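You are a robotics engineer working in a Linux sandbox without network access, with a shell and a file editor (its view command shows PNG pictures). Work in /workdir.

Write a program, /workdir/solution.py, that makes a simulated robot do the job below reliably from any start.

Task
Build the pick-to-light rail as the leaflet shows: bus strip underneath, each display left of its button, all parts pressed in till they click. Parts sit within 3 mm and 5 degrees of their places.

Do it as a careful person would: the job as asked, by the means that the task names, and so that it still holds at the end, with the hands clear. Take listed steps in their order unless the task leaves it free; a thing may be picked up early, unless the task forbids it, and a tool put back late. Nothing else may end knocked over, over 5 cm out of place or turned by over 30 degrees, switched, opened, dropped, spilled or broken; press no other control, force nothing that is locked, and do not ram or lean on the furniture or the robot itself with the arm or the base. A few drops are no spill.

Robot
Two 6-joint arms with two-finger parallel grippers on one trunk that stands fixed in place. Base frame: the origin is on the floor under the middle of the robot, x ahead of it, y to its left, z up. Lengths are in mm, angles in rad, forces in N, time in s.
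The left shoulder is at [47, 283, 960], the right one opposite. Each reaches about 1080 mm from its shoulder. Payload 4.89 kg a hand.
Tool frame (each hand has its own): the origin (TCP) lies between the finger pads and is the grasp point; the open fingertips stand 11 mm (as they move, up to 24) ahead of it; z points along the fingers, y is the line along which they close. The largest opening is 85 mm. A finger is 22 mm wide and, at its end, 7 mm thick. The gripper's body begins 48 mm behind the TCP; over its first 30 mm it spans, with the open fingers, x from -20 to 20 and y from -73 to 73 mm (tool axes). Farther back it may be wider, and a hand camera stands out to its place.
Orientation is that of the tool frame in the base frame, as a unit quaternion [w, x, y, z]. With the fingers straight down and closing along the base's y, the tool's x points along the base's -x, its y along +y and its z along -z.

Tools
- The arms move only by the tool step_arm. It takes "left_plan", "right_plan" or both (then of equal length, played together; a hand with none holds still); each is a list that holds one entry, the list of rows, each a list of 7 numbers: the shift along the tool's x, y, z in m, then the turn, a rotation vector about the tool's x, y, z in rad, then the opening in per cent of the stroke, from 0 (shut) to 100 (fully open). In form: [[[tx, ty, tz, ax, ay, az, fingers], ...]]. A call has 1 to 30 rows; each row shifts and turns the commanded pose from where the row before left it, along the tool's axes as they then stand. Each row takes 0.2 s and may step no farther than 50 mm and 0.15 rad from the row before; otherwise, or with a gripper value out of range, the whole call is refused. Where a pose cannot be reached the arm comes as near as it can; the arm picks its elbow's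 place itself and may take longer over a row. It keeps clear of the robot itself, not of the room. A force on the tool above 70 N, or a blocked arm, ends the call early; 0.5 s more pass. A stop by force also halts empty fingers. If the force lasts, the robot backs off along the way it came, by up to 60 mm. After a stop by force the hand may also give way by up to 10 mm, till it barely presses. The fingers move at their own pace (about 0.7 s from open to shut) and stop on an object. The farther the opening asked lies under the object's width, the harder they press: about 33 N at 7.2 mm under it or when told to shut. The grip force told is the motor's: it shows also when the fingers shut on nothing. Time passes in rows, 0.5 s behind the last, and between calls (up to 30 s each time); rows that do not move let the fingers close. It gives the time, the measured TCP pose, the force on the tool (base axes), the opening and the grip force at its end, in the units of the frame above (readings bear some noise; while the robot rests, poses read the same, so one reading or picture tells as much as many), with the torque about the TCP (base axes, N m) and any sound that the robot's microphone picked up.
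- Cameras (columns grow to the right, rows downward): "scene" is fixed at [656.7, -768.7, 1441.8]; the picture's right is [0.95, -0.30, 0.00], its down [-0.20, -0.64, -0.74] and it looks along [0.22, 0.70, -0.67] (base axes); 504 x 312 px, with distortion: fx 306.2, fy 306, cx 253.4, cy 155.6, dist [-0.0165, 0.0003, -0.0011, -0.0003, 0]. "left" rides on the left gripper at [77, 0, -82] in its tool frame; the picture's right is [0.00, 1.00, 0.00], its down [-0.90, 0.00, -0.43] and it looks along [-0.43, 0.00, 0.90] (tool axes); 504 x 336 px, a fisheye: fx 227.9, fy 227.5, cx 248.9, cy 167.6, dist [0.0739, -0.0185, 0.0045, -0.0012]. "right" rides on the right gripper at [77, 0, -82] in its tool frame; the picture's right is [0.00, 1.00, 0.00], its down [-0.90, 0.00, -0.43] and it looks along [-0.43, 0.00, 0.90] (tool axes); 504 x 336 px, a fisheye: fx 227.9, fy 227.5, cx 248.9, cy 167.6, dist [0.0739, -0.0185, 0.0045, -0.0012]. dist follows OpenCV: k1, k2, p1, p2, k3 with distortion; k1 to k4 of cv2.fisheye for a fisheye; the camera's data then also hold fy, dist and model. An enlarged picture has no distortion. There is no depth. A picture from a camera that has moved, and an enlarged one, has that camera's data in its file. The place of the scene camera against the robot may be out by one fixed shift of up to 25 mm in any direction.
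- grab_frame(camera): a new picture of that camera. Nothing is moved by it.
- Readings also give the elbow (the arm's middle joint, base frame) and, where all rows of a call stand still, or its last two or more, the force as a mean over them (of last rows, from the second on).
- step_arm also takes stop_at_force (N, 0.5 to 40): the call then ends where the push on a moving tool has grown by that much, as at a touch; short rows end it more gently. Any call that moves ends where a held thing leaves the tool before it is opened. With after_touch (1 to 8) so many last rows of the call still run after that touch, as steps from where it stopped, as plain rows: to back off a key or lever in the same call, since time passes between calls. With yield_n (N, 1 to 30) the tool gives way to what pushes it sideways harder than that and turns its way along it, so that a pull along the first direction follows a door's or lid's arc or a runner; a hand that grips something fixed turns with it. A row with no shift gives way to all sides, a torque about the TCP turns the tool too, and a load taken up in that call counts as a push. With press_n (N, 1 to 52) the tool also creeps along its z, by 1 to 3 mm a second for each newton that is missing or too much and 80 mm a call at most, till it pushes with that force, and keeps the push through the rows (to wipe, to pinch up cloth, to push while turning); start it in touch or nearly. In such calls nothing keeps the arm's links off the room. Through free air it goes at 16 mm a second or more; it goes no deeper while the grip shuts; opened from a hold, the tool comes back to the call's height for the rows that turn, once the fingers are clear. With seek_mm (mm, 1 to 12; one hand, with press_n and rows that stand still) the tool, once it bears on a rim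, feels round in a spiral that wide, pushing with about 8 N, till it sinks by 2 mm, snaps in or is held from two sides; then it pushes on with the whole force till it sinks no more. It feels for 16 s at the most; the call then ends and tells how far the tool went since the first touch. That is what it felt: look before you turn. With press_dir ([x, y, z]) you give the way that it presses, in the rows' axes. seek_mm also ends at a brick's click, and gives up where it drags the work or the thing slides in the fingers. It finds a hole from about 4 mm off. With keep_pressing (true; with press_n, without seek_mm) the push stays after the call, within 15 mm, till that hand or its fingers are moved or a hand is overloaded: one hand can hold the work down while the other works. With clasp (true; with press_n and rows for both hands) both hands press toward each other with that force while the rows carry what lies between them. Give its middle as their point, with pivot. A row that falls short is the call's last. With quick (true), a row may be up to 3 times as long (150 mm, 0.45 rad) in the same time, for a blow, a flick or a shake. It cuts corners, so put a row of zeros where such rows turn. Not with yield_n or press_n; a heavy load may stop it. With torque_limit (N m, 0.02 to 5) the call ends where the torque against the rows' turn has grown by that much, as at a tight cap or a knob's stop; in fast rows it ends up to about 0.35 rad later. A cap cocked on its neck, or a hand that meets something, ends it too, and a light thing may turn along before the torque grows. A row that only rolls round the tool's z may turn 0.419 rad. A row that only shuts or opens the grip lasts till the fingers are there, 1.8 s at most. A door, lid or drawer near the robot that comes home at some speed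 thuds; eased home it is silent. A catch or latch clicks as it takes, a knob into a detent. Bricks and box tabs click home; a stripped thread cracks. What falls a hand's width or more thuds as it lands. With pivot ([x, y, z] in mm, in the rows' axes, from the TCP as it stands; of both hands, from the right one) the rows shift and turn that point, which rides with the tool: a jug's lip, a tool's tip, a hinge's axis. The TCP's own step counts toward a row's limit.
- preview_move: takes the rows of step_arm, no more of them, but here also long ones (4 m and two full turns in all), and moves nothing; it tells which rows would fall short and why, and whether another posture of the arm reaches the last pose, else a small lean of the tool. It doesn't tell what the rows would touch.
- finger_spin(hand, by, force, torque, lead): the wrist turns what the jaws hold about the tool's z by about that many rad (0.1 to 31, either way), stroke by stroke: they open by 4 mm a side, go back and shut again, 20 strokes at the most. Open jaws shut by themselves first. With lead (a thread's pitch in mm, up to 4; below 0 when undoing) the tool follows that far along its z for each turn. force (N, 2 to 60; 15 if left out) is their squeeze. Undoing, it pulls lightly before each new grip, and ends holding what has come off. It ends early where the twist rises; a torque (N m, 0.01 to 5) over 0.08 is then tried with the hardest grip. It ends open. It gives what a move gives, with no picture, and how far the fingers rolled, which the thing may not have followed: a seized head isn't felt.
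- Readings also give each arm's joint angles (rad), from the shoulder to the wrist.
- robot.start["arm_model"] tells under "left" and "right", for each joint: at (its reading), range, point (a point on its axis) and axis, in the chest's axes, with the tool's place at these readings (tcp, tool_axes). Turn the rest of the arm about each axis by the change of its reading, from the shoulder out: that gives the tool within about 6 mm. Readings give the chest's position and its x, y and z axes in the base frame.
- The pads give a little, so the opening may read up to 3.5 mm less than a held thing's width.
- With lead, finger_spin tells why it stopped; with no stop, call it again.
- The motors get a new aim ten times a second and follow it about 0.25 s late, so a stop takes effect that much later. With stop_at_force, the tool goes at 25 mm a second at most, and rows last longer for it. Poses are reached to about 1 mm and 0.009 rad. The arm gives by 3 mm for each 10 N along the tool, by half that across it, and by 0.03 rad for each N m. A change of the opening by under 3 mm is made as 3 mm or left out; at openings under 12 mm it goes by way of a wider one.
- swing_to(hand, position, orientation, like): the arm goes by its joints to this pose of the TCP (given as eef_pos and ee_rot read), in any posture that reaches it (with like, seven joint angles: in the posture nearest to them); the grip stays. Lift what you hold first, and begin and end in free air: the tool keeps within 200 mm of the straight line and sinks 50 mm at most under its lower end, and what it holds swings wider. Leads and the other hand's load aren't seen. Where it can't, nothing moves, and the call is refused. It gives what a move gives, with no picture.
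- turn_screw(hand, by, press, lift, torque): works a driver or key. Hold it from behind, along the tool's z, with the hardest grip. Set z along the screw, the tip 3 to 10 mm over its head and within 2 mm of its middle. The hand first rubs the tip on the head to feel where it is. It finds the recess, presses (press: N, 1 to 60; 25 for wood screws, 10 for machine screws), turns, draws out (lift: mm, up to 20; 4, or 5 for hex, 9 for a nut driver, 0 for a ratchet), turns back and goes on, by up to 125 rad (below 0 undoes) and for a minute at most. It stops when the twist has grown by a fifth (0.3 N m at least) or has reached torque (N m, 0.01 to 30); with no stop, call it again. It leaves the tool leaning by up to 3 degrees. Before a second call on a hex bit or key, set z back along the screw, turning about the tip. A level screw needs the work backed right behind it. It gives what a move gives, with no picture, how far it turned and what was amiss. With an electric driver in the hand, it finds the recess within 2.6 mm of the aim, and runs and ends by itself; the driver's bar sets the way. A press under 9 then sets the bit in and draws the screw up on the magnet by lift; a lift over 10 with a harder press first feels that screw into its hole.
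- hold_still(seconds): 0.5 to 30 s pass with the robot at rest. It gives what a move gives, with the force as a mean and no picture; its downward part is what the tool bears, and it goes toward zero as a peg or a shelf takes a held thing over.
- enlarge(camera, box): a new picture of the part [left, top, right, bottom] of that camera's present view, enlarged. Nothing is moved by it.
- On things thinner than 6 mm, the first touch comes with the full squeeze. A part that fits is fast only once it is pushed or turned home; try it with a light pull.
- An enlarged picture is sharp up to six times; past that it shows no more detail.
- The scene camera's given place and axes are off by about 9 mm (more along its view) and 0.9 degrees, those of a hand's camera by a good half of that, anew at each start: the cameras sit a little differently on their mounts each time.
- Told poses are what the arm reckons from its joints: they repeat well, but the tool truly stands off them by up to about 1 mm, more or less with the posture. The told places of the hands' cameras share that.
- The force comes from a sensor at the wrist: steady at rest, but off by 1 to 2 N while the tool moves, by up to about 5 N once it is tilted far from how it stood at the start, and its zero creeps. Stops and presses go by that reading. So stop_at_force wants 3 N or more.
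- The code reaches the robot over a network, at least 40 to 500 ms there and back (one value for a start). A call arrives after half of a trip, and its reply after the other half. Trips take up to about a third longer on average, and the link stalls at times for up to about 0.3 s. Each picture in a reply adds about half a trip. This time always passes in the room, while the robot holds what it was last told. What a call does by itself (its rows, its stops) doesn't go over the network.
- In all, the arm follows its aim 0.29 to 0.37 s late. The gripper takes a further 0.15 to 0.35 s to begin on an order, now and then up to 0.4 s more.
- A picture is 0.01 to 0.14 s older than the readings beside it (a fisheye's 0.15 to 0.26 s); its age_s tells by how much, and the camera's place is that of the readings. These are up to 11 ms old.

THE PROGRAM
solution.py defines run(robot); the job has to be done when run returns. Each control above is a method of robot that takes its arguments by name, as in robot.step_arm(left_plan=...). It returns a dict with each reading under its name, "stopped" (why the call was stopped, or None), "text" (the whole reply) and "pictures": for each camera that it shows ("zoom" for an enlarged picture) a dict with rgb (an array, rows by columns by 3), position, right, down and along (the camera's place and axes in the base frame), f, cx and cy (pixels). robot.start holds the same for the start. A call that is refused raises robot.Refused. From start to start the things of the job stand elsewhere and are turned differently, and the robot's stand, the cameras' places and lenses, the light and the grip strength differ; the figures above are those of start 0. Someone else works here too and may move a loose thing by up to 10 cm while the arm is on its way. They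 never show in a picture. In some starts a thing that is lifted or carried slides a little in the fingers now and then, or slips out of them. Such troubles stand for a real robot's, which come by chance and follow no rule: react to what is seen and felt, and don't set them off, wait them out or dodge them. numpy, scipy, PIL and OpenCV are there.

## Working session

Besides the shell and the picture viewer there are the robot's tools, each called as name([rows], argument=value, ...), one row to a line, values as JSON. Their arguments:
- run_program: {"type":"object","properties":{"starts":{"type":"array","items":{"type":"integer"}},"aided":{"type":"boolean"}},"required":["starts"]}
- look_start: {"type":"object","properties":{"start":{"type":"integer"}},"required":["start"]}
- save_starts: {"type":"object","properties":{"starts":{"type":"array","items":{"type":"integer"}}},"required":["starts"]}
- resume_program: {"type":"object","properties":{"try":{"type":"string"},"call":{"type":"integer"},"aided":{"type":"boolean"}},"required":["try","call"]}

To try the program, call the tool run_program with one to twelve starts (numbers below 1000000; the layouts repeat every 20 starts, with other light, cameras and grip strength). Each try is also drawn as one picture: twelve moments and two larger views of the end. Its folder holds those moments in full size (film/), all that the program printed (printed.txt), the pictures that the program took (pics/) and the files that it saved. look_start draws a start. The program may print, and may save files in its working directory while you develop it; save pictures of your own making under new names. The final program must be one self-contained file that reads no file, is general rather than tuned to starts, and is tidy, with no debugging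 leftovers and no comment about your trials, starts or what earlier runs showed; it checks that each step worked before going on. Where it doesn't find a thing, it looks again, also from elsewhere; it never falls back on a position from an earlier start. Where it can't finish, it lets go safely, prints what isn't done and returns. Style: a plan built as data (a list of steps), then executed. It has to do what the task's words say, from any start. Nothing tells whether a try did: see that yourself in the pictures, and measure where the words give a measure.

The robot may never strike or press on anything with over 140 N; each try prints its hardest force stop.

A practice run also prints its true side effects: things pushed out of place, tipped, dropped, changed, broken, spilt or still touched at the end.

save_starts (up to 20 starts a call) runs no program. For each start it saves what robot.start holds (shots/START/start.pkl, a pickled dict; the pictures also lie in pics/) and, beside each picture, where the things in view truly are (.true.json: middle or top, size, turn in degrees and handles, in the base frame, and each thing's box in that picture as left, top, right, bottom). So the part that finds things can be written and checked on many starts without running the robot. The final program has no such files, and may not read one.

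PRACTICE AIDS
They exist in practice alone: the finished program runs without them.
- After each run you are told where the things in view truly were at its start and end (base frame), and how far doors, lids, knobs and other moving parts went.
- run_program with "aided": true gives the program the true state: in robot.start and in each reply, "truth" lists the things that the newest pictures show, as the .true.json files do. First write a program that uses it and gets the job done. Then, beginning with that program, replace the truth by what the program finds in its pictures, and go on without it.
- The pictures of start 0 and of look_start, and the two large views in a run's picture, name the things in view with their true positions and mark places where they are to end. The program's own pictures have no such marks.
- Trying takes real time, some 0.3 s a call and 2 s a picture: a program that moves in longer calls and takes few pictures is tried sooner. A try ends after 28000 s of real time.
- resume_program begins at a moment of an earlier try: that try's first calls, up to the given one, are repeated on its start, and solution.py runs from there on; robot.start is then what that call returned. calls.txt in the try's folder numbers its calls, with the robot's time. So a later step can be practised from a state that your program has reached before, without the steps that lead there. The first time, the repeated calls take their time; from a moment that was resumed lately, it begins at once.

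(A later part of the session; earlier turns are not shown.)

```bash
cd /workdir && sed -n 420,900p solution.py
```

```text
        edges += circle((middle, 0, top - 1.1), radius) if kind != "lamp" else []
        x, y, z = faces[:, :3].T
        knob = (z == TOP[kind]) & (np.hypot(x - middle, y) < radius + 1)
        faces[(z == TOP[kind]) & (np.abs(y) < 11) & (x < middle - radius) & ("display" in kind), 6:] = WINDOW
        faces[knob, 2], faces[knob, 6:] = top, colour
    shape = Shape(boxes, edges)
    shape.skin = faces
    return shape


def strip_shape():
    bar = box((-HALF_STRIP, HALF_STRIP), (-6.5, 6.5), (0, BAR))
    block = box((FEED - 12.5, FEED + 12.5), (-14, 14), (7.3, TOP["strip"]))
    tracks = [line((-HALF_STRIP + 3, y, BAR), (HALF_STRIP - 3, y, BAR)) for y in (-4.25, -1.75, 1.75, 4.25)]
    shape = Shape([grown(block, -INSET), grown(bar, -INSET)], box_edges(bar, 0.8) + box_edges(block, 0.85) + tracks)
    shape.skin = skin(block, GREEN, GREEN)
    return shape


def finger_reach(opening):
    """How far the fingertips stand ahead of the grasp point."""
    return np.sqrt(55.5 ** 2 - (opening / 2 - 6.5) ** 2) - 31.3


def pad_shape(opening):
    boxes, edges = [], []
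    tip, half, rounding = finger_reach(opening), 10.9, 4.7
    root = tip - 37.2
    for s in (-1, 1):
        y = s * (opening / 2 - 0.1)
        boxes.append(box((0.1 - half, half - 0.1), (y + 0.05 * s, y + 6.5 * s), (root, tip - rounding)))
        edges += [line((-half, y, root), (-half, y, tip - rounding), -s * Y),
                  line((rounding - half, y, tip), (half - rounding, y, tip), -s * Y),
                  line((half, y + s, root), (half, y + 8 * s, root), X),
                  line((half, y - 0.5 * s, tip), (half, y + 8 * s, tip), X, Z, rounding)]
        edges += [line((half, y + d * s, root), (half, y + d * s, tip - rounding), X) for d in (1.55, 6.6)]
    return Shape(boxes, edges, spacing=1.0)


def finger_boxes(opening):
    tip, y = finger_reach(opening), opening / 2
    return [b for s in (-1, 1) for b in (box((-11.2, 11.2), (s * y, s * (y + 6.8)), (tip - 38, tip)),
                                         box((-8, 8), (s * (y + 6), s * (y + 13.8)), (tip - 45, tip - 7)),
                                         box((-17, 17), (s * (y - 2), s * (y + 33)), (-80, tip - 38)))]


@functools.cache
def hand_points(opening):
    """Points all over the hand, in the tool frame."""
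    links = 63 + opening / 7
    body = [box((-20, 20), (-links, links), (-100, -48)), box((-38, 38), (-38, 38), (-290, -100)),
            box((-55, 100), (-20, 20), (-127, -83))]
    return np.vstack([surface(b, 3) for b in finger_boxes(opening)] + [surface(grown(b, 4), 9) for b in body])


def bulk(kind):
    """The corners of what a part can rest on or be held by: a knob gives no hold, but the lamp's dome does."""
    return np.vstack([corners(grown(b, INSET)) for b in SHAPES[kind].boxes[:None if kind == "lamp" else 2]])


@functools.cache
def body_points(kind):
    return np.vstack([surface(b, 5) for b in SHAPES[kind].boxes])


SHAPES = {kind: strip_shape() if kind == "strip" else module_shape(kind) for kind in LENGTH}
SHAPES["channel"] = channel_shape()


# ---------------------------------------------------------------- one arm

DOWN = pose(axes=np.diag([-1.0, 1.0, -1.0]))
STROKE = 85.0


def hand_pose(position, yaw=0.0, pitch=0.0):
    """Fingers down, turned by yaw; a positive pitch raises the camera."""
    return pose(position) @ turn(Z, yaw) @ turn(Y, pitch) @ DOWN


class Arm:
    UPPER, FORE, OFFSET, WRIST, TOOL = 425.0, 392.0, 134.0, 100.0, 242.0

    def __init__(self, robot, side):
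        self.robot, self.side, self.sign = robot, side, 1 if side == "left" else -1
        self.base = np.add(robot.start["chest position"], robot.start["arm_model"][side]["point"][0])
        self.lens = robot.start["pictures"][side]
        self.clicks = 0
        self.read(robot.start)
        self.aim, self.grip = self.tool, STROKE
        self.table_tint, self.calibration = None, 0.0
        self.told_mount = self.mount = inv(self.tool) @ camera_pose(self.lens)

    def read(self, reply):
        w, *xyz = reply[self.side + "_ee_rot"]
        self.tool = pose(reply[self.side + "_eef_pos"], Rotation.from_quat([*xyz, w]).as_matrix())
        self.opening, self.stopped = reply[self.side + "_opening"], reply["stopped"]
        self.clicks += sum(line.count("snap") for line in reply["text"].splitlines() if "heard" in line)

    def posture(self, T):
        """Stretch from shoulder to wrist (mm), the wrist's height, the arm's bearing and the last joint's angle."""
        z = T[:3, 2]
        w = T[:3, 3] - self.TOOL * z - self.base
        bearing = np.arctan2(w[1], w[0]) + self.sign * np.arcsin(min(1.0, self.OFFSET / np.hypot(w[0], w[1])))
        c, s = np.cos(bearing), np.sin(bearing)
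        link = unit(np.array([-z[2] * c, -z[2] * s, z[0] * c + z[1] * s]))
        wrist = w - self.WRIST * link
        roll = np.arctan2(T[:3, 1] @ link, -T[:3, 0] @ link)
        stretch = np.hypot(wrist[0] * c + wrist[1] * s, wrist[2])
        return stretch, wrist[2] + self.base[2], np.degrees(bearing), np.degrees(roll)

    def reaches(self, T, spare=8.0):
        stretch, height, _, roll = self.posture(T)
        return 300 < stretch < self.UPPER + self.FORE - spare and height > TABLE + 95 and abs(roll) < 173 - spare / 2

    def path(self, poses, step=45.0):
        """Straight lines through the poses, turning the way round that the last joint allows."""
        here, out = self.aim, []
        for goal in poses:
            a, b = (Rotation.from_matrix((T @ DOWN)[:3, :3]).as_euler("ZYX", degrees=True) for T in (here, goal))
            (*_, bearing0, roll0), (*_, bearing1, roll1) = self.posture(here), self.posture(goal)
            b[0] += 360 * round((a[0] + bearing1 - bearing0 - roll1 + roll0 - b[0]) / 360)
            way = goal[:3, 3] - here[:3, 3]
            count = int(max(np.linalg.norm(way), 6.5 * np.linalg.norm(b - a)) / step) + 1
            shares = np.arange(1, count + 1)[:, None] / count
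            axes = Rotation.from_euler("ZYX", a + shares * (b - a), degrees=True).as_matrix()
            out += [pose(p, R) @ DOWN for p, R in zip(here[:3, 3] + shares * way, axes)] + [goal]
            here = goal
        return out

    def follow(self, path, **options):
        """Send the poses as rows. False if the motion was stopped."""
        for first in range(0, len(path), 30):
            poses = [self.aim, *path[first:first + 30]]
            steps = [untwist(inv(a) @ b) for a, b in zip(poses, poses[1:])]
            rows = [np.r_[step[:3] / 1000, np.radians(step[3:]), 100 * self.grip / STROKE].tolist() for step in steps]
            self.read(self.robot.step_arm(**{self.side + "_plan": [rows]}, **options))
            miss = untwist(inv(poses[-1]) @ self.tool)
            lost = self.stopped or "press_n" in options or np.abs(miss).max() > 3
            self.aim = self.tool if lost else poses[-1] @ twist(0.4 * miss)
            if self.stopped:
                return False
        return True

    def move(self, *poses, step=45.0, **options):
        return self.follow(self.path(poses, step), **options)

    def press(self, force):
        """Push straight down, giving way sideways, then ease off."""
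        down = (-self.aim[2, :3]).tolist()
        self.follow([self.aim] * 8, press_n=force, press_dir=down, yield_n=2)
        self.follow([self.aim] * 4, press_n=2, press_dir=down)

        self.grip = opening
        self.follow([self.aim] * 2)

    def look(self, points):
        """An enlarged picture that takes in the given points."""
        local = apply(inv(self.tool @ self.mount), points)
        flat = local[:, :2] / np.maximum(local[:, 2:], 1.0)
        middle, half = (flat.min(0) + flat.max(0)) / 2, max(np.ptp(flat, axis=0).max() / 2, 0.17)
        lens = self.lens
        matrix = np.array([[lens["f"], 0, lens["cx"]], [0, lens["fy"], lens["cy"]], [0, 0, 1]])
        window = middle + half * np.array([[[-1, -0.2], [1, -0.2], [-1, 0.2], [1, 0.2]]])
        pixels = cv2.fisheye.distortPoints(window, matrix, np.asarray(lens["dist"], float))[0]
        size = np.array(lens["rgb"].shape[1::-1])
        low = np.clip(pixels.min(0), 0, size - 12)
        high = np.clip(pixels.max(0), low + 12, size)
        reply = self.robot.enlarge(camera=self.side, box=[int(round(v)) for v in (*low, *high)])
        picture = reply["pictures"]["zoom"]
        tool = pose(self.tool[:3, 3], camera_pose(picture)[:3, :3] @ self.told_mount[:3, :3].T)
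        view = View(picture, tool, self.mount)
        view.blockers = [(tool, [grown(b, 0.4) for b in finger_boxes(self.opening)])]
        return view

    def calibrate(self):
        """Find where the camera really sits from a picture of the open fingers; the best fit so far is kept."""
        view = self.look(apply(self.tool, corners(box((-11, 11), (-54, 54), (-26, 12)))))
        view.pose, view.blockers = view.tool @ self.told_mount, []
        pads, fits = pad_shape(self.opening), []
        for offset in itertools.product((-8, 0, 8), (-6, 6), range(-18, 19, 3)):
            T = vote([view], pads, view.tool @ shift(*offset), [(np.eye(6)[k], (5, 7, 2)[k]) for k in range(3)], 0.7)
            fits.append(refine([view], pads, T, [3, 3, 5, 0.5, 0.5, 0.5], frame=view.pose, reaches=(1.5, 0.8, 0.4)))
        T, share = max(fits, key=lambda fit: fit[1])
        if share > self.calibration:
            self.mount, self.calibration = inv(T) @ view.pose, share


# ---------------------------------------------------------------- finding things on the table

CELL = 2.0
GRID = np.stack(np.meshgrid(np.arange(560, 1160, CELL), np.arange(-720, 720, CELL), indexing="ij"), -1)
RESTS = {"foot": np.eye(4), "end": turn(Y, -90), "other end": turn(Y, 90),
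         "side": turn(X, 90), "other side": turn(X, -90), "head": turn(X, 180)}
STRIP_RESTS = ((0, 0), (0, 44), (0, -44), (4, 0), (10, 0), (17, 0))     # height over the table, roll
FLAT = np.array([3.0, 3.0, 0, 0, 0, 3.0])


def cells(points):
    index = np.rint((np.asarray(points)[..., :2] - GRID[0, 0]) / CELL).astype(int)
    return tuple(np.moveaxis(np.clip(index, 0, np.array(GRID.shape[:2]) - 1), -1, 0))


def lying(kind, rest, xy, yaw):
    """Pose of a thing that rests on the table, with its middle over xy."""
    points = apply(RESTS[rest], bulk(kind))
    x, y, _ = (points.min(0) + points.max(0)) / 2
    return shift(*xy, TABLE) @ turn(Z, yaw) @ shift(-x, -y, -points[:, 2].min()) @ RESTS[rest]


def fit_flat(views, shape, T, span, angle):
    """Fit a thing that rests on the table and is within span (mm) and angle (degrees) of T."""
    x, y, z = T[:3, :3]
    T = vote(views, shape, T, [(np.r_[x, 0, 0, 0], span), (np.r_[y, 0, 0, 0], span), (np.r_[0, 0, 0, z], angle)], 0.6)
    return refine(views, shape, T, FLAT, frame=pose(T[:3, 3]), reaches=(1.5, 1.0, 0.7))


def colour_match(views, shape, T):
    area, most = np.sum([view.agreement(shape, T) for view in views], axis=0)[:, 0]
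    return area / max(most, 20.0), area


def fit_held(view, shape, expected):
    """Pose of a held part that may have slid or turned between the pads, and the share of its edges found."""
    pads = pose(apply(expected, shape.boxes[0].mean(0)), view.tool[:3, :3])
    x, _, z = (inv(view.tool) @ expected)[:3, :3]
    fits = [refine([view], shape, expected, [1, 0.5, 1, 0.7, 0.4, 0.7], frame=pads, reaches=(1.2, 0.7, 0.4))]
    searches = itertools.product((0, -4, 4, -8, 8), ((3, 1.5, 7), (3, 7, 9), (12, 5, 5)))
    for angle, (sag, across, along) in searches if fits[0][1] < 0.9 else ():
        T = shift(z=-sag) @ pads @ turn(Y, angle) @ inv(pads) @ expected
        T = vote([view], shape, T, [(np.r_[x, 0, 0, 0], across), (np.r_[z, 0, 0, 0], along)], 0.4)
        fits.append(refine([view], shape, T, [1, 0.5, 1, 0.7, 1.5, 0.7], frame=pads))

    def merit(fit):
        slide = untwist(inv(pads) @ fit[0] @ inv(expected) @ pads)
        *level, rise = pads[:3, :3] @ slide[:3]
        unlikely = 0.03 * np.hypot(*level) + max(-0.02 * rise, 0.06 * rise) + (slide[4] / 20) ** 2
        return fit[1] + 0.5 * colour_match([view], shape, fit[0])[0] - unlikely

    return max(fits, key=merit)


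def fit_rail(views, rail, T, x):
    """Refit the rail near this place along it: its pose, and the share found of its edges, lengthwise or crosswise."""
    cross, fits = rail.crosswise(), []
    for aside in (2, 7):
        voted = vote(views, rail, T, [(np.r_[X, 0, 0, 0], 7), (np.r_[Y, 0, 0, 0], aside)], 0.4)
        here = voted @ shift(x, 0, WALL)
        for along in (0, 0.8, -0.8, 1.6, -1.6, 2.4, -2.4):
            fit, share = refine(views, rail, voted @ shift(along), [2, 2, 1, 0.3, 0.2, 0.5], frame=here)
            fits.append((fit, share, refine(views, cross, fit, np.zeros(6), reaches=[0.5])[1]))
    T, *shares = max(fits, key=lambda fit: fit[1] + fit[2])
    in_sight = sum(len(scan.points) for scan in scans(views, cross, T, 0.5))
    return T, min(shares) if in_sight >= 20 else shares[0]


def map_table(views):
    """The cells of the table top, and those of them that no view shows as bare."""
    points = np.dstack([GRID, np.full(GRID.shape[:2], TABLE + 5)])
    bare = np.any([view.label_at(view.project(points)) == BARE for view in views], axis=0).astype(np.uint8)
    _, patches, sizes, _ = cv2.connectedComponentsWithStats(cv2.erode(bare, np.ones((5, 5))), connectivity=4)
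    widest = patches == 1 + sizes[1:, cv2.CC_STAT_AREA].argmax()
    top = cv2.fillConvexPoly(np.zeros_like(bare), cv2.convexHull(cv2.findNonZero(widest.astype(np.uint8))), 1)
    return top, cv2.morphologyEx(top & ~bare, cv2.MORPH_CLOSE, np.ones((2, 2)))


def find_bar(taken, length, width):
    """Middle and direction of the bar of that size that stands out best against the table."""
    best, size = (-np.inf, None, None), 2 * (max(taken.shape) // 2) + 60
    long, wide = int(length / CELL), int(width / CELL) | 1
    for yaw in np.arange(0, 180, 1.0):
        warp = cv2.getRotationMatrix2D((taken.shape[1] / 2, taken.shape[0] / 2), 90 - yaw, 1)
        warp[:, 2] += (size - taken.shape[1]) / 2, (size - taken.shape[0]) / 2
        turned = cv2.warpAffine(taken * np.uint8(255), warp, (size, size))
        core = cv2.boxFilter(turned, cv2.CV_32F, (long, wide), normalize=False)
        hem = cv2.boxFilter(turned, cv2.CV_32F, (long + 16, wide + 12), normalize=False)
        score = core / (long * wide) - (hem - core) / ((long + 16) * (wide + 12) - long * wide)
        _, top, _, at = cv2.minMaxLoc(score)
        if top > best[0]:
            best = top, GRID[0, 0] + CELL * (cv2.invertAffineTransform(warp) @ (*at, 1))[::-1], yaw
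    return best[1:]


def fit_long(views, shape, T, angle):
    """Fit a long thing whose x axis lies level, roughly at T."""
    up = T[2, :3]
    spans = [(np.r_[X, 0, 0, 0], 10), (np.r_[np.cross(up, X), 0, 0, 0], 7), (np.r_[0, 0, 0, up], angle)]
    return fit_flat(views, shape, vote(views, shape, T, spans, 1.0), 2, 0.3)


def find_channel(views, taken, rail):
    """Pose of the channel and the share of its edges found. The spacing of its ribs tells which end has the arrow."""
    xy, yaw = find_bar(taken, 2 * HALF_RAIL, WIDTH)
    fits = [fit_long(views, rail, shift(*xy, TABLE) @ turn(Z, yaw + way), 1.5) for way in (0, 180)]
    return max(fits, key=lambda fit: refine(views, rail.crosswise(), fit[0], np.zeros(6), reaches=[1.0])[1])


def find_strip(views, taken, channel_cells, channel):
    """Pose of the strip, on the table or on the channel, and the quality of the fit.
    The search begins at its green block and follows what is taken from there, or else the channel."""
    tops = np.dstack([GRID, np.full(GRID.shape[:2], TABLE + TOP["strip"])])
    green = np.any([view.label_at(view.project(tops)) == GREEN for view in views], axis=0).astype(np.uint8)
    _, _, sizes, spots = cv2.connectedComponentsWithStats(green)
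    solid = cv2.morphologyEx(taken & ~channel_cells, cv2.MORPH_CLOSE, np.ones((7, 7)))
    solid = cv2.blur(np.maximum(solid, 0.3 * channel_cells), (5, 5))
    shape, bar, guesses = SHAPES["strip"], np.linspace(-HALF_STRIP * X, HALF_STRIP * X, 100) - FEED * X, []
    middle = shape.boxes[0].mean(0)
    for spot in spots[1:][sizes[1:, cv2.CC_STAT_AREA] > 40]:
        block = shift(*(GRID[0, 0] + CELL * spot[::-1]), TABLE)
        covers = [solid[cells(apply(block @ turn(Z, yaw), bar))].mean() for yaw in np.arange(0, 360, 0.5)]
        guesses.append((max(covers), block @ turn(Z, 0.5 * gaussian_filter1d(covers, 2, mode="wrap").argmax())))
        if abs(apply(inv(channel), block[:3, 3])[1]) < 60:
            guesses.append((0.6, pose(block[:3, 3], channel[:3, :3])))
    best, likely = (np.eye(4), 0.0), sorted(guesses, key=lambda guess: -guess[0])[:3]
    for (level, roll), (_, block), way in itertools.product(STRIP_RESTS, likely, (0, 180)):
        if level and best[1] > 0.58:
            break
        T = block @ turn(Z, way) @ shift(z=level + middle[2]) @ turn(X, roll) @ shift(*-middle)
        T, share = fit_long(views, shape, T, 4)
        if level or roll:
            T, share = refine(views, shape, T, [2, 2, 4, 10, 2, 1], reaches=(2.5, 1.5, 1.0, 0.7))
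        best = max(best, (T, share * colour_match(views, shape, T)[0]), key=lambda fit: fit[1])
    return best


def recognise(views, taken, xy, options):
    """The (kind, rest) option that best explains the pictures round xy: quality, kind and pose."""
    views = [view for view in views if view.shows([*xy, TABLE + 10], -10)] or views
    shifts = np.array([(x, y, 0) for x in range(-18, 19, 3) for y in range(-18, 19, 3)], float)
    guesses = []
    for kind, rest in options:
        for yaw in range(0, 180 if rest == "foot" and "display" not in kind else 360, 10):
            T = lying(kind, rest, xy, yaw)
            area = sum(view.agreement(SHAPES[kind], T, shifts)[0] for view in views)
            guesses.append((area.max(), kind, pose(shifts[area.argmax()]) @ T))
    fits = []
    for _, kind, T in sorted(guesses, key=lambda guess: -guess[0])[:10]:
        T, share = fit_flat(views, SHAPES[kind], T, 4, 8)
        match, area = colour_match(views, SHAPES[kind], T)
        fits.append((area * share, match * share, kind, T))
    _, quality, kind, T = max(fits, key=lambda fit: fit[0])
    return quality * standing_free(taken, kind, T), kind, T


def outline_cells(T, b):
    return cv2.convexHull(np.column_stack(cells(apply(T, corners(b)))[::-1]).astype(np.int32))


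def erase(taken, kind, T):
    for b in SHAPES[kind].boxes:
        cv2.fillConvexPoly(taken, outline_cells(T, grown(b, 8)), 0)


def patches_of(taken):
    """The middles of the module-sized patches of taken cells, also of those that touch something big."""
    big = cv2.dilate(cv2.morphologyEx(taken, cv2.MORPH_OPEN, np.ones((13, 65))), np.ones((7, 7)))
    depth = cv2.distanceTransform(taken & ~big, cv2.DIST_L2, 5) * CELL
    peaks = (depth >= cv2.dilate(depth, np.ones((13, 13)))) & (depth > 5)
    for peak in sorted(zip(*np.nonzero(peaks)), key=lambda cell: -depth[cell]):
        _, labels = cv2.connectedComponents((depth > 0.7 * depth[peak]).astype(np.uint8))
        patch = GRID[labels == labels[peak]]
        if np.ptp(patch, axis=0).max() < 110:
            yield patch.mean(0) if np.ptp(patch, axis=0).max() < 70 else GRID[peak]


def standing_free(taken, kind, T):
    """The share of a ring round the thing that is not taken."""
    ring = np.zeros_like(taken)
    for margin, value in ((14, 1), (9, 0)):
        for b in SHAPES[kind].boxes:
            cv2.fillConvexPoly(ring, outline_cells(T, grown(b, margin)), value)
    return 1 - taken[ring > 0].mean()


def find_modules(views, taken, wanted, barred):
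    """Recognise the wanted modules among the taken cells, and erase them. Gives (kind, pose) each.
    None of them can lie on the table in the barred cells."""
    usual = [(kind, "foot") for kind in LENGTH if kind in wanted] + [("cap", "end")] * ("cap" in wanted)
    tumbled = [(kind, rest) for kind in LENGTH for rest in RESTS if kind in wanted and (kind, rest) not in usual]
    fits, tried, rest = [], [], taken.copy()

    def untried(xy):
        return all(np.linalg.norm(xy - other) > 14 for other in tried)

    while (xy := next(filter(untried, patches_of(rest)), None)) is not None:
        tried.append(xy)
        fit = recognise(views, taken, xy, usual)
        if fit[0] < 0.55 and (other := recognise(views, taken, xy, tumbled))[0] > fit[0] + 0.08:
            fit = other
        if fit[0] > 0.32 and not barred[cells(apply(fit[2], body_points(fit[1])))].any():
            fits.append(fit)
            erase(rest, *fit[1:])
    found = []
    for _, kind, T in sorted(fits, key=lambda fit: -fit[0]):
        if [k for k, _ in found].count(kind) < wanted.count(kind):
            found.append((kind, T))
            erase(taken, kind, T)
    return found


# ---------------------------------------------------------------- what is where, and how to move it

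HOVER = 38.0
PAD = np.array([(x, 0, -z) for x in range(-10, 11) for z in range(1, 30) if abs(x) - z < 8])
PITCHES = (0, 10, -10, 20, -20, 30, -30, 38, -38, 45, -45, 52, -52, 59, 66)
YAWS = (0, 45, -45, 90, -90, 135, -135, 180)


class Setback(Exception):
    """A step did not go as expected; it is tried again after a fresh look at the table."""


@dataclass(eq=False)
class Part:
    kind: str
    pose: np.ndarray
    moved: bool = False


@dataclass
class Move:
    """One pick and place: the tool's pose at the pick, the part's pose in the tool, and its pose at the end."""
    arm: Arm
    width: float
    opening: int
    grasp: np.ndarray
    hold: np.ndarray
    target: np.ndarray
    final: bool = False


def raised(T, by):
    return shift(z=by) @ T


def seat(slot):
    """Pose of a seated part in the channel's frame."""
    return shift(z=GROOVE_FLOOR) if LAYOUT[slot] == "strip" else shift(POCKETS[slot], 0, LEDGE)


def turns_to_upright(T):
    return round(1 - T[2, 2])


def grasps(kind, T, offset=0.0, lowest=None):
    """Ways to hold a resting part: (closing axis in the part's frame, width, pitch, tool pose, part in the tool).
    The pads sit off its middle by the offset and reach down to `lowest`, or else to just above its foot."""
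    head = grown(SHAPES[kind].boxes[0], INSET)
    lowest = lowest or max(apply(T, corners(head))[:, 2].min() + (7.5 if kind == "strip" else 1.8), TABLE + 2.5)
    for pitch, axis, side in itertools.product(PITCHES, (1, 0, 2), (1, -1)):
        width, middle = np.ptp(head[:, axis]), head.mean(0)
        if axis == 2:
            width = bulk(kind)[:, 2].max()
            middle[2] = width / 2
        if abs(T[2, axis]) < 0.2 and width < 70:
            along = unit(np.cross(side * T[:3, axis], Z))
            tip = finger_reach(width - 2)
            tool = hand_pose(apply(T, middle) + offset * along, heading(along), pitch) @ shift(z=6 - tip)
            heel = apply(tool, [(x, 0, tip - 3) for x in (-8, 8)])[:, 2].min() - 3
            tool = raised(tool, lowest - heel)
            yield axis, width, pitch, tool, inv(tool) @ T


def contact(kind, width, hold):
    """The area (square mm) with which a pad bears on the part's head."""
    head, points = SHAPES[kind].boxes[0], apply(inv(hold) @ shift(z=finger_reach(width)), PAD)
    return np.all((points > head[0]) & (points < head[1]), axis=1).sum()


def awkward_grasps(kind, T):
    """Holds for a part that is hard to get at, the firmest first: by an end or the rim, then askew."""
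    ways = itertools.product(range(-36, 37, 3), (TABLE + 2.5, None, TABLE + WALL + 1))
    found = [(contact(kind, grasp[1], grasp[4]), grasp) for way in ways for grasp in grasps(kind, T, *way)]
    found = [grasp for area, grasp in sorted(found, key=lambda entry: -entry[0]) if area > 40]
    for skew, (axis, width, pitch, tool, hold) in itertools.product((0, 2, -2, 4, -4, 8, -8, 15, -15, 24, -24), found):
        pinch = pose(apply(tool, (0, 0, finger_reach(width) - 6)))
        yield axis, width, pitch, pinch @ turn(Z, skew) @ inv(pinch) @ tool, hold


def heights_of_others(taken):
```

```bash
cd /workdir && sed -n 900,1419p solution.py
```

```text
def heights_of_others(taken):
    """What is not part of the kit is taken to rise backwards from its front edge, as the leaflets do."""
    solid = cv2.morphologyEx(taken, cv2.MORPH_OPEN, np.ones((5, 5)))
    depth = np.cumsum(solid, axis=0) * CELL
    return (TABLE + ((solid > 0) | (depth > 80)) * np.clip(2 * depth + 4, 25, 280)).astype(np.float32)


class World:
    """The channel, the parts seated in it, the loose parts and the other things on the table."""

    def __init__(self, arms):
        self.arms, self.channel, self.seated, self.loose = arms, None, [], []
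        self.table_top, self.others = None, np.full(GRID.shape[:2], TABLE, np.float32)

    def update(self, views):
        """Work out afresh what lies where from views of the whole table."""
        self.table_top, taken = map_table(views)
        channel, share = find_channel(views, taken, self.rail())
        if share < 0.4:
            raise Setback("the channel was not found")
        self.channel, self.loose = channel, []
        if LAYOUT.index("strip") not in self.seated:
            T, quality = find_strip(views, taken, self.along_rail(3), channel)
            if quality > 0.36:
                self.loose.append(Part("strip", T))
                erase(taken, "strip", T)
        taken &= ~self.along_rail(8)
        wanted = [kind for slot, kind in enumerate(LAYOUT) if slot not in self.seated and kind != "strip"]
        barred = self.along_rail(-3) | (self.distances().min(0) > 1100)
        self.loose += [Part(kind, T) for kind, T in find_modules(views, taken, wanted, barred)]
        limit = np.where(self.along_rail(55), TABLE + 45, np.inf)
        self.others = np.minimum(heights_of_others(taken), limit, dtype=np.float32)

    def along_rail(self, margin):
        """The cells that the channel covers, with a margin."""
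        ground = grown(box((-HALF_RAIL, HALF_RAIL), (-WIDTH / 2, WIDTH / 2), (0, 0)), margin)
        return cv2.fillConvexPoly(np.zeros_like(self.table_top), outline_cells(self.channel, ground), 1)

    def distances(self):
        """How far each cell is from each shoulder."""
        return np.array([np.linalg.norm(GRID - arm.base[:2], axis=2) for arm in self.arms])

    def misses(self, kind):
        """Whether a part of this kind is neither seated nor seen lying about."""
        known = [part.kind for part in self.loose] + [LAYOUT[slot] for slot in self.seated]
        return known.count(kind) < LAYOUT.count(kind)

    def next_move(self, slot):
        """The part to handle next for this slot and its move; a neighbour is shifted if it blocks the way."""
        place = apply(self.channel, (POCKETS[slot], 0, 0))
        parts = sorted((p for p in self.loose if p.kind == LAYOUT[slot]),
                       key=lambda p: (not p.moved, np.linalg.norm(p.pose[:3, 3] - place)))
        for part in parts:
            if move := Planner(self, part, slot).next_move(part.pose):
                part.moved = True
                return part, move
        near = [p.pose[:3, 3] for p in parts] + [place]
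        gaps = {other: min(np.linalg.norm(other.pose[:3, 3] - point) for point in near)
                for other in self.loose if other not in parts and not other.moved}
        for other in sorted(gaps, key=gaps.get) if parts else ():
            if gaps[other] < 110 and (move := next(Planner(self, other, None).relays(other.pose), None)):
                other.moved = True
                return other, move
        raise Setback(f"the {LAYOUT[slot]} cannot be reached" if parts else f"no {LAYOUT[slot]} was found")

    def rail(self):
        """The channel and the parts seated in it, as one shape."""
        parts = [(SHAPES[LAYOUT[slot]], seat(slot)) for slot in self.seated]
        return Shape.joined([(SHAPES["channel"], np.eye(4)), *parts])

    def kit_heights(self, without=None):
        """How high the kit reaches over each cell, with a margin round loose parts."""
        blocks = [(part.pose, grown(b, 2))
                  for part in self.loose if part is not without for b in SHAPES[part.kind].boxes]
        if self.channel is not None:
            blocks += [(self.channel, box((-HALF_RAIL, HALF_RAIL), (-20, 20), (0, WALL - 1)))]
            blocks += [(self.channel @ seat(slot), grown(b, (0, -2, 0)))
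                       for slot in self.seated for b in SHAPES[LAYOUT[slot]].boxes]
        heights = np.zeros_like(self.others)
        for T, b in sorted(blocks, key=lambda block: apply(block[0], corners(block[1]))[:, 2].max()):
            cv2.fillConvexPoly(heights, outline_cells(T, b), apply(T, corners(b))[:, 2].max())
        return heights

    def heights(self, without=None):
        return np.maximum(self.kit_heights(without), self.others)

    def comb_points(self, near):
        """Points along the rail, just above what belongs there, to feel for a stray part; the nearest first."""
        heights, local = self.kit_heights(), apply(inv(self.channel), np.dstack([GRID, self.others]))
        for x in sorted((*POCKETS, *np.arange(-252, 253, 18)), key=lambda x: abs(x - near)):
            beside = local[(np.abs(local[..., 0] - x) < 11) & (np.abs(local[..., 1]) < 70) & (local[..., 2] > 0), 1]
            y = np.median(beside) - 12 * np.sign(np.median(beside)) if len(beside) else 0
            swath = (np.abs(local[..., 0] - x) < 14) & (np.abs(local[..., 1] - y) < 48)
            yield x, y, max(heights[swath].max() - TABLE, WALL) + 2.5

    def free_spots(self, heights):
        """Well spread places on the table with room round them, the best first."""
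        room = cv2.distanceTransform(self.table_top & (heights <= TABLE), cv2.DIST_L2, 5) * CELL
        merit = np.where(room > 28, np.minimum(room, 60) - 0.15 * np.maximum(self.distances().max(0), 800), -np.inf)
        spots = []
        while len(spots) < 24 and np.isfinite(merit.max()):
            spots.append(GRID.reshape(-1, 2)[merit.argmax()])
            merit[np.linalg.norm(GRID - spots[-1], axis=2) < 45] = -np.inf
        return spots


def overlap(heights, points):
    """How far the points would have to rise to clear everything under them."""
    return (heights[cells(points)] - points[:, 2]).max()


class Planner:
    """Finds the picks and places that take one part to its seat."""

    def __init__(self, world, part, slot):
        self.world, self.kind, self.slot = world, part.kind, slot
        self.heights = world.heights(without=part)
        self.spots = world.free_spots(self.heights)

    def fits(self, arm, tool, opening, awkward=False):
        spare, graze = (3.0, 3.0) if awkward else (8.0, 0.0)
        return (arm.reaches(tool, spare) and arm.reaches(raised(tool, HOVER), spare)
                and overlap(self.heights, apply(tool, hand_points(opening))) < graze)

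    def opening(self, arm, tool, width, awkward=False):
        """The opening with which the hand gets round the part, or None."""
        return next((int(width + play) for play in (14, 8) if self.fits(arm, tool, int(width + play), awkward)), None)

    def insertions(self, T):
        if turns_to_upright(T):
            return
        strip, place = self.kind == "strip", self.world.channel @ seat(self.slot)
        outward = np.sign(POCKETS[self.slot]) * place[:3, 0]
        flips = (0,) if strip or "display" in self.kind else (0, 180)
        options, moves = itertools.product(grasps(self.kind, place), flips, self.world.arms), []
        for (axis, width, pitch, _, hold), flip, arm in options:
            if axis == (0 if strip else 1) and abs(pitch) <= 30:
                target = place @ turn(Z, flip)
                end = pose(outward * (4.5 if self.kind == "cap" else 0)) @ target @ inv(hold)
                tool = T @ inv(target) @ end
                opening = self.fits(arm, end, int(width + 6)) and self.opening(arm, tool, width)
                if opening:
                    view_of_rail = self.kind == "cap" and end[:3, 0] @ outward > 0
                    swing = abs(arm.posture(end)[3] - arm.posture(tool)[3])
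                    tilt = max(abs(pitch), np.degrees(np.arccos(min(-tool[2, 2], 1))))
                    cost = tilt + (pitch < 0) + 5 * view_of_rail + swing / 60 + arm.posture(end)[0] / 200
                    moves.append((cost, Move(arm, width, opening, tool, inv(tool) @ T, target, True)))
        yield from (move for _, move in sorted(moves, key=lambda entry: entry[0]))

    def holds(self, T, awkward):
        """The grasps that an arm can get at: (arm, width, opening, tool pose, part in the tool, pitch)."""
        options = itertools.product((awkward_grasps if awkward else grasps)(self.kind, T), self.world.arms)
        for (_, width, pitch, tool, hold), arm in options:
            span = width + 30 * np.linalg.norm((tool @ hold - T)[:3, :3], 2)
            if opening := self.opening(arm, tool, min(round(span), STROKE - 14), awkward):
                yield arm, width, opening, tool, hold, pitch

    def relays(self, T, awkward=False):
        """Moves to a free spot on the table; those that turn the part towards upright come first."""
        holds, body = list(itertools.islice(self.holds(T, awkward), 3 if awkward else 60)), body_points(self.kind)
        tippings = (True, False) if turns_to_upright(T) and not awkward else (False,)
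        for tipping, spot in itertools.product(tippings, self.spots):
            for (arm, width, opening, tool, hold, pitch), yaw in itertools.product(holds, YAWS):
                if tipping and not 38 <= abs(pitch) <= 52:
                    continue
                tipped = turn(Z, yaw) @ turn(tool[:3, 1], -90 * np.sign(pitch) * tipping) @ tool @ hold
                if tipping and tipped[2, 2] < T[2, 2] + (0.5 if self.kind != "long display" else -0.5):
                    continue
                points = apply(tipped, body)
                target = shift(*(spot - points.mean(0)[:2]), TABLE + INSET - points[:, 2].min()) @ tipped
                if (self.fits(arm, target @ inv(hold), int(width + 8))
                        and overlap(self.heights, apply(raised(target, 1), body)) < 0):
                    yield Move(arm, width, opening, tool, hold, target)
                    break

    def search(self, T, relays):
        """The first of the moves that seat the part with so many stops on the table, or None."""
        if not relays:
            return next(self.insertions(T), None)
        if turns_to_upright(T) <= relays:
            moves = itertools.islice(self.relays(T), 30)
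            return next((move for move in moves if self.search(move.target, relays - 1)), None)
        return None

    def next_move(self, T):
        move = next(filter(None, (self.search(T, relays) for relays in range(3 + (turns_to_upright(T) > 0)))), None)
        if move or next(self.relays(T), None):
            return move
        return next(self.relays(T, awkward=True), None)


# ---------------------------------------------------------------- doing the job

# Where the hands stand to look over the table (x, change of y, z); each new survey takes the next of these.
STANDPOINTS = ((820, 0, 1040), (790, -70, 1020), (810, 60, 1030))
NUDGES = ((0, 0), (0, 0), (0.8, 0), (-0.8, 0), (0, 0.8), (0, -0.8))
# Where the fingertips push on a part, clear of its knob: place along the rail, opening, turn of the hand.
PUSH = {"long display": (-12, 0, 0), "short display": (-12, 0, 90), "button": (0, 29, 0), "lamp": (0, 35, 0),
        "cap": (0, 0, 90), "narrow cover": (0, 0, 90), "wide cover": (0, 0, 90)}


@dataclass
class Load:
    """A held part, the move that it is making, and its pose in the tool frame."""
    part: Part
    move: Move
    pose: np.ndarray


def window(middle, half):
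    return corners(box(*[(m - half, m + half) for m in middle[:2]], (middle[2], middle[2])))


class Job:
    def __init__(self, robot):
        self.arms = [Arm(robot, side) for side in ("left", "right")]
        self.world = World(self.arms)
        self.setbacks = Setback, robot.Refused, ValueError
        self.standpoints = itertools.cycle(STANDPOINTS)
        self.load = None
        self.left_behind = None     # kind and place of a part that left the hand and is not known to be home

    # ---- moving about

    def park(self, arms=None):
        for arm in self.arms if arms is None else arms:
            home = hand_pose((480, 560 * arm.sign, 1040))
            if np.abs(arm.aim - home).max() > 5:
                self.travel(arm, home)

    def use(self, arm, opening):
        self.park([other for other in self.arms if other is not arm])
        arm.grip = opening

    def travel(self, arm, goal):
        """Go to the goal, low but clear of everything."""
        load, start, points = self.load, arm.aim, hand_points(int(max(arm.grip, arm.opening)))
        if load:
            points = np.vstack([points, apply(load.pose, body_points(load.part.kind))])
        heights = self.world.heights(without=load and load.part)

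        def drawn_in(T, limit):
            out = np.array([min(T[0, 3], limit), T[1, 3]]) - arm.base[:2]
            xy = arm.base[:2] + out * min(1, 830 / np.linalg.norm(out))
            return hand_pose((*xy, T[2, 3]), heading(T[:3, 1]) - 90)

        routes = [[goal]] + [[drawn_in(start, x), drawn_in(goal, x), goal] for x in (860, 760, 680, 620)]
        for ceiling, route in itertools.product((110, 400), routes):
            level = max(T[2, 3] + overlap(heights, apply(T, points)) for T in arm.path(route, 10)) + 15
            way = [raised(T, max(level - T[2, 3], 0)) for T in [start, *route]]
            if level < TABLE + ceiling and all(arm.reaches(T, 0) for T in arm.path(way)[2:]):
                way = way[int(level <= start[2, 3]):] + [goal] * int(level > goal[2, 3])
                if not arm.move(*way):
                    raise Setback(f"the arm was stopped on its way: {arm.stopped}")
                return
        raise Setback("there is no clear way for the arm")

    def over_rail(self, point, turns):
        """An arm and a pose for its hand with the shut fingertips at this point of the channel's frame."""
        heights, channel = self.world.heights(), self.world.channel
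        arms = sorted(self.arms, key=lambda arm: arm.aim[0, 3] < 520)
        for pitch, arm, yaw in itertools.product(PITCHES[:7], arms, turns):
            tool = hand_pose(apply(channel, point), heading(channel[:3, 0]) + yaw, pitch) @ shift(z=-finger_reach(0))
            if (arm.reaches(tool) and arm.reaches(raised(tool, 60))
                    and overlap(heights, apply(raised(tool, 28), hand_points(0))) < 0):
                return arm, tool
        raise Setback("the rail is out of reach")

    # ---- looking

    def survey(self):
        """Look over the whole table with both hands and work out what lies where."""
        views, (near, aside, height) = [], next(self.standpoints)
        for arm in sorted(self.arms, key=lambda arm: arm.aim[0, 3] < 520):
            self.use(arm, STROKE)
            mine = []
            for y in (110, 330, 550):
                self.travel(arm, hand_pose((near, (y + aside) * arm.sign, height), -90 * arm.sign))
                if arm.calibration < 0.9:
                    arm.calibrate()
                mine += [arm.look(window((x, y * arm.sign, TABLE), 160)) for x in (730, 940)]
            arm.table_tint = np.median([view.tints()[::8, ::8] for view in mine], axis=(0, 1, 2))[:2]
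            for view in mine:
                view.pose = view.tool @ arm.mount
                view.classify(arm.table_tint)
            views += mine
        self.world.update(views)

    def see_in_hand(self):
        """Measure how the held part sits between the fingers."""
        load = self.load
        arm, shape = load.move.arm, SHAPES[load.part.kind]
        self.check_grip()
        view = arm.look(apply(arm.tool @ load.pose, corners(grown(shape.boxes[0], 12))))
        view.classify(arm.table_tint)
        T, share = fit_held(view, shape, view.tool @ load.pose)
        if share < 0.45:
            raise Setback(f"the {load.part.kind} was not seen in the hand")
        load.pose = inv(view.tool) @ T

    def see_rail(self, arm, x, half, past=None):
        """Refit the channel's pose near this place along it, looking past a part. Gives the view and that pose."""
        world = self.world
        view = arm.look(window(apply(world.channel, (x, 0, WALL)), half))
        if past:
            view.blockers.append((past.pose, [grown(b, 1.5) for b in SHAPES[past.kind].boxes]))
        channel, share = fit_rail([view], world.rail(), world.channel, x)
        if share < 0.33:
            raise Setback("the channel is no longer where it was")
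        world.channel = shift(*apply(channel, (x, 0, 0))[:2], TABLE) @ turn(Z, heading(channel[:3, 0])) @ shift(-x)
        return view, channel

    def see_seat(self, arm, slot):
        """Refit the channel's pose round the part that stands in this slot."""
        part = Part(LAYOUT[slot], self.world.channel @ seat(slot) @ shift(z=1))
        return self.see_rail(arm, POCKETS[slot], 50 + LENGTH[part.kind] / 2, part)

    def seen_home(self, arm, slot):
        """Whether the part in this slot is seen to sit right down in its seat."""
        kind, shape = LAYOUT[slot], SHAPES[LAYOUT[slot]]
        view, channel = self.see_seat(arm, slot)
        view.blockers[-1] = channel, self.world.rail().boxes
        T = vote([view], shape, channel @ seat(slot) @ shift(z=3), [(np.r_[Z, 0, 0, 0], 5)], 0.3)
        middle = pose(shape.boxes[0].mean(0))
        T, share = refine([view], shape, T, [0.4, 0.4, 3, 2, 2, 1], frame=T @ middle)
        error = untwist(inv(channel @ seat(slot) @ middle) @ T @ middle)
        return share > 0.65 and np.abs(error).max() < (1.5 if kind == "strip" else 0.8)

    # ---- handling

    def check_grip(self):
        if self.load.move.arm.opening < self.load.move.width - 6:
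            raise Setback(f"the {self.load.part.kind} has slipped out of the fingers")

    def pick(self, part, move):
        arm, shape = move.arm, SHAPES[part.kind]
        self.use(arm, move.opening)
        self.travel(arm, raised(move.grasp, HOVER))
        view = arm.look(window(apply(part.pose, shape.boxes[0].mean(0)), 58))
        view.classify(arm.table_tint)
        T, _ = fit_flat([view], shape, part.pose, 8, 4)
        T, share = refine([view], shape, T, [2, 2, 1, 0.3, 0.3, 2], frame=pose(apply(T, shape.boxes[0].mean(0))))
        match = colour_match([view], shape, T)[0]
        if share < 0.4 or match < -0.5:
            raise Setback(f"the {part.kind} is no longer where it was")
        grasp, part.pose = T @ inv(part.pose) @ move.grasp, T
        arm.move(raised(grasp, 26), step=15)
        if not arm.move(grasp, step=5, stop_at_force=8):
            raise Setback(f"the fingers met something beside the {part.kind}")
        arm.set_grip(0)
        if not -5 < arm.opening - move.width < 2:
            raise Setback(f"the {part.kind} was not gripped")
        miss = inv(arm.tool) @ grasp
        self.load = Load(part, move, shift(y=-miss[1, 3]) @ miss @ move.hold)

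    def let_go(self, arm, opening, rise=30):
        self.load = None
        arm.set_grip(min(opening, STROKE))
        arm.move(raised(arm.aim, rise), step=15)

    def set_down(self, target):
        load, arm = self.load, self.load.move.arm
        self.travel(arm, raised(target @ inv(load.pose), 22))
        self.see_in_hand()
        end = target @ inv(load.pose)
        arm.move(raised(end, 14), step=10)
        arm.move(raised(end, -8), step=2, stop_at_force=4)
        if arm.tool[2, 3] > end[2, 3] + 8:
            raise Setback(f"something is in the way of the {load.part.kind}")
        load.part.pose = target
        self.let_go(arm, load.move.width + 8)

    def insert(self, slot):
        """Lower the held part into its pocket, press it and let go. True if it clicked."""
        load, world = self.load, self.world
        arm, kind = load.move.arm, load.part.kind
        seated = inv(world.channel) @ load.move.target
        for nudge in NUDGES:
            self.travel(arm, raised(world.channel @ seated @ inv(load.pose), 28))
            self.see_in_hand()
            held = Part(kind, arm.tool @ load.pose)
            _, channel = self.see_rail(arm, POCKETS[slot], 130 if kind == "strip" else 75, past=held)
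            end, clicks = channel @ shift(*nudge) @ seated @ inv(load.pose), arm.clicks
            arm.move(raised(end, 18), step=10)
            arm.move(raised(end, -3), step=2.5, stop_at_force=5)
            self.check_grip()
            if arm.tool[2, 3] > end[2, 3] + 16:
                raise Setback(f"something lies in the place of the {kind}")
            arm.press(10 if kind == "strip" else 26)
            # Beside a narrow cover the pads may land on its neighbours, which by then hold it in line.
            if arm.clicks > clicks or arm.tool[2, 3] - end[2, 3] < {"strip": 2.5, "narrow cover": 13.5}.get(kind, 6):
                self.left_behind = kind, arm.tool[:3, 3]
                world.loose.remove(load.part)
                self.let_go(arm, load.move.width + 7)
                return arm.clicks > clicks
        raise Setback(f"the {kind} does not go into its pocket")

    def push_home(self, slot):
        """Press a part that stands in its pocket with the fingertips. True if it clicked or is seen to be home."""
        kind = LAYOUT[slot]
        along, opening, yaw = PUSH[kind]
        point = POCKETS[slot] + along, 0, LEDGE + TOP[kind]
        arm, tool = self.over_rail(point, (yaw, yaw + 180))
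        self.use(arm, 50)
        self.travel(arm, raised(tool, HOVER))
        _, channel = self.see_seat(arm, slot)
        end, clicks = pose(apply(channel, point), tool[:3, :3]) @ shift(z=-finger_reach(opening)), arm.clicks
        arm.set_grip(opening)
        touched = not (arm.move(raised(end, 14), step=5, stop_at_force=5)
                       and arm.move(raised(end, -3), step=2.5, stop_at_force=5))
        for force in (40, 50):
            if touched and arm.clicks == clicks and arm.tool[2, 3] < end[2, 3] + 6:
                arm.press(force)
        arm.move(raised(arm.aim, HOVER), step=15)
        arm.set_grip(50)
        return arm.clicks > clicks or touched and self.seen_home(arm, slot)

    def comb(self, near):
        """Feel for a stray part by shutting the fingers across the rail. Gives the arm that has got hold of one."""
        for point in self.world.comb_points(near):
            arm, tool = self.over_rail(point, (0, 180))
            self.use(arm, STROKE)
            self.travel(arm, raised(tool, 45))
            _, channel = self.see_rail(arm, point[0], 110)
            tool = pose(apply(channel, point), tool[:3, :3]) @ shift(z=-finger_reach(0))
            arm.move(raised(tool, 10 * abs(tool[2, 0])), step=5, stop_at_force=5)
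            arm.set_grip(0)
            if arm.opening > 5:
                return arm
            arm.move(raised(arm.aim, 45), step=15)
        raise Setback("a part that left the hand was not found again")

    def put_aside(self, arm):
        """Lift a part that is held anyhow and lower it on to a free spot of the table."""
        world = self.world
        if not arm.move(raised(arm.aim, 60), step=10) or arm.opening < 3:
            raise Setback("the stray part slipped out of the fingers")
        spots = [pose((*spot, TABLE + 20), arm.aim[:3, :3]) for spot in world.free_spots(world.heights())]
        spot = next((T for T in spots if arm.reaches(T) and arm.reaches(raised(T, 90))), None)
        if spot is None:
            raise Setback("there is no room on the table")
        self.travel(arm, raised(spot, 90))
        arm.move(spot, step=4, stop_at_force=4)
        self.let_go(arm, arm.opening + 25, 60)

    def reclaim(self, slot):
        """Deal with a part that has gone missing at the rail. True if it could be pushed home where it stood."""
        kind, place = self.left_behind
        x, y, _ = apply(inv(self.world.channel), place)
        if kind == "strip" or not self.world.misses(kind) or abs(y) > 130:
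            return False
        if kind == LAYOUT[slot] and abs(x - POCKETS[slot]) < 60 and self.push_home(slot):
            return True
        self.put_aside(self.comb(x))
        self.left_behind = None
        self.survey()
        return False

    def fit(self, slot):
        """Take the part for this slot to its seat, by way of the table where it needs another grip."""
        kind = LAYOUT[slot]
        if not (self.left_behind and self.reclaim(slot)):
            while True:
                part, move = self.world.next_move(slot)
                self.pick(part, move)
                if move.final:
                    break
                self.set_down(move.target)
            if not (self.insert(slot) or (self.seen_home(move.arm, slot) if kind == "strip" else self.push_home(slot))):
                raise Setback(f"the {kind} is not home")
        self.world.seated.append(slot)
        self.left_behind = None

    def recover(self):
        """Put back what is still held, open the hands and lift them clear."""
        load = self.load
        if load:
            self.left_behind = load.part.kind, load.move.arm.tool[:3, 3]
            with contextlib.suppress(*self.setbacks):
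                load.move.arm.set_grip(0)
                self.check_grip()
                self.set_down(load.part.pose)
        self.load = None
        for arm in self.arms:
            if arm.aim[2, 3] < TABLE + 120:
                self.let_go(arm, max(arm.opening + 8, 30), HOVER)


# The leaflet's order: strip, displays, lamp and buttons, then caps and covers.
ORDER = ["strip", "long display", "short display", "lamp", "button", "cap", "wide cover", "narrow cover"]
PLAN = ([("find the channel and the parts", Job.survey, ())]
        + [(f"fit the {kind} in place {slot + 1} from the arrow", Job.fit, (slot,))
           for kind in ORDER for slot in range(len(LAYOUT)) if LAYOUT[slot] == kind]
        + [("take the hands clear", Job.park, ())])
ATTEMPTS = 7


def carry_out(job, step):
    """Try one step of the plan, with a fresh look at the table after each setback. True if it got done."""
    name, action, arguments = step
    for attempt in range(ATTEMPTS):
        try:
            if attempt and action is Job.fit:
                job.survey()
            action(job, *arguments)
            return True
        except job.setbacks as setback:
            print(f"{name}: {setback}")
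            job.recover()
    return False


def run(robot):
    job = Job(robot)
    for index, step in enumerate(PLAN):
        if not carry_out(job, step):
            print("Not done:", "; ".join(name for name, _, _ in PLAN[index:-1]))
            carry_out(job, PLAN[-1])
            return
    print("The rail is built.")
```

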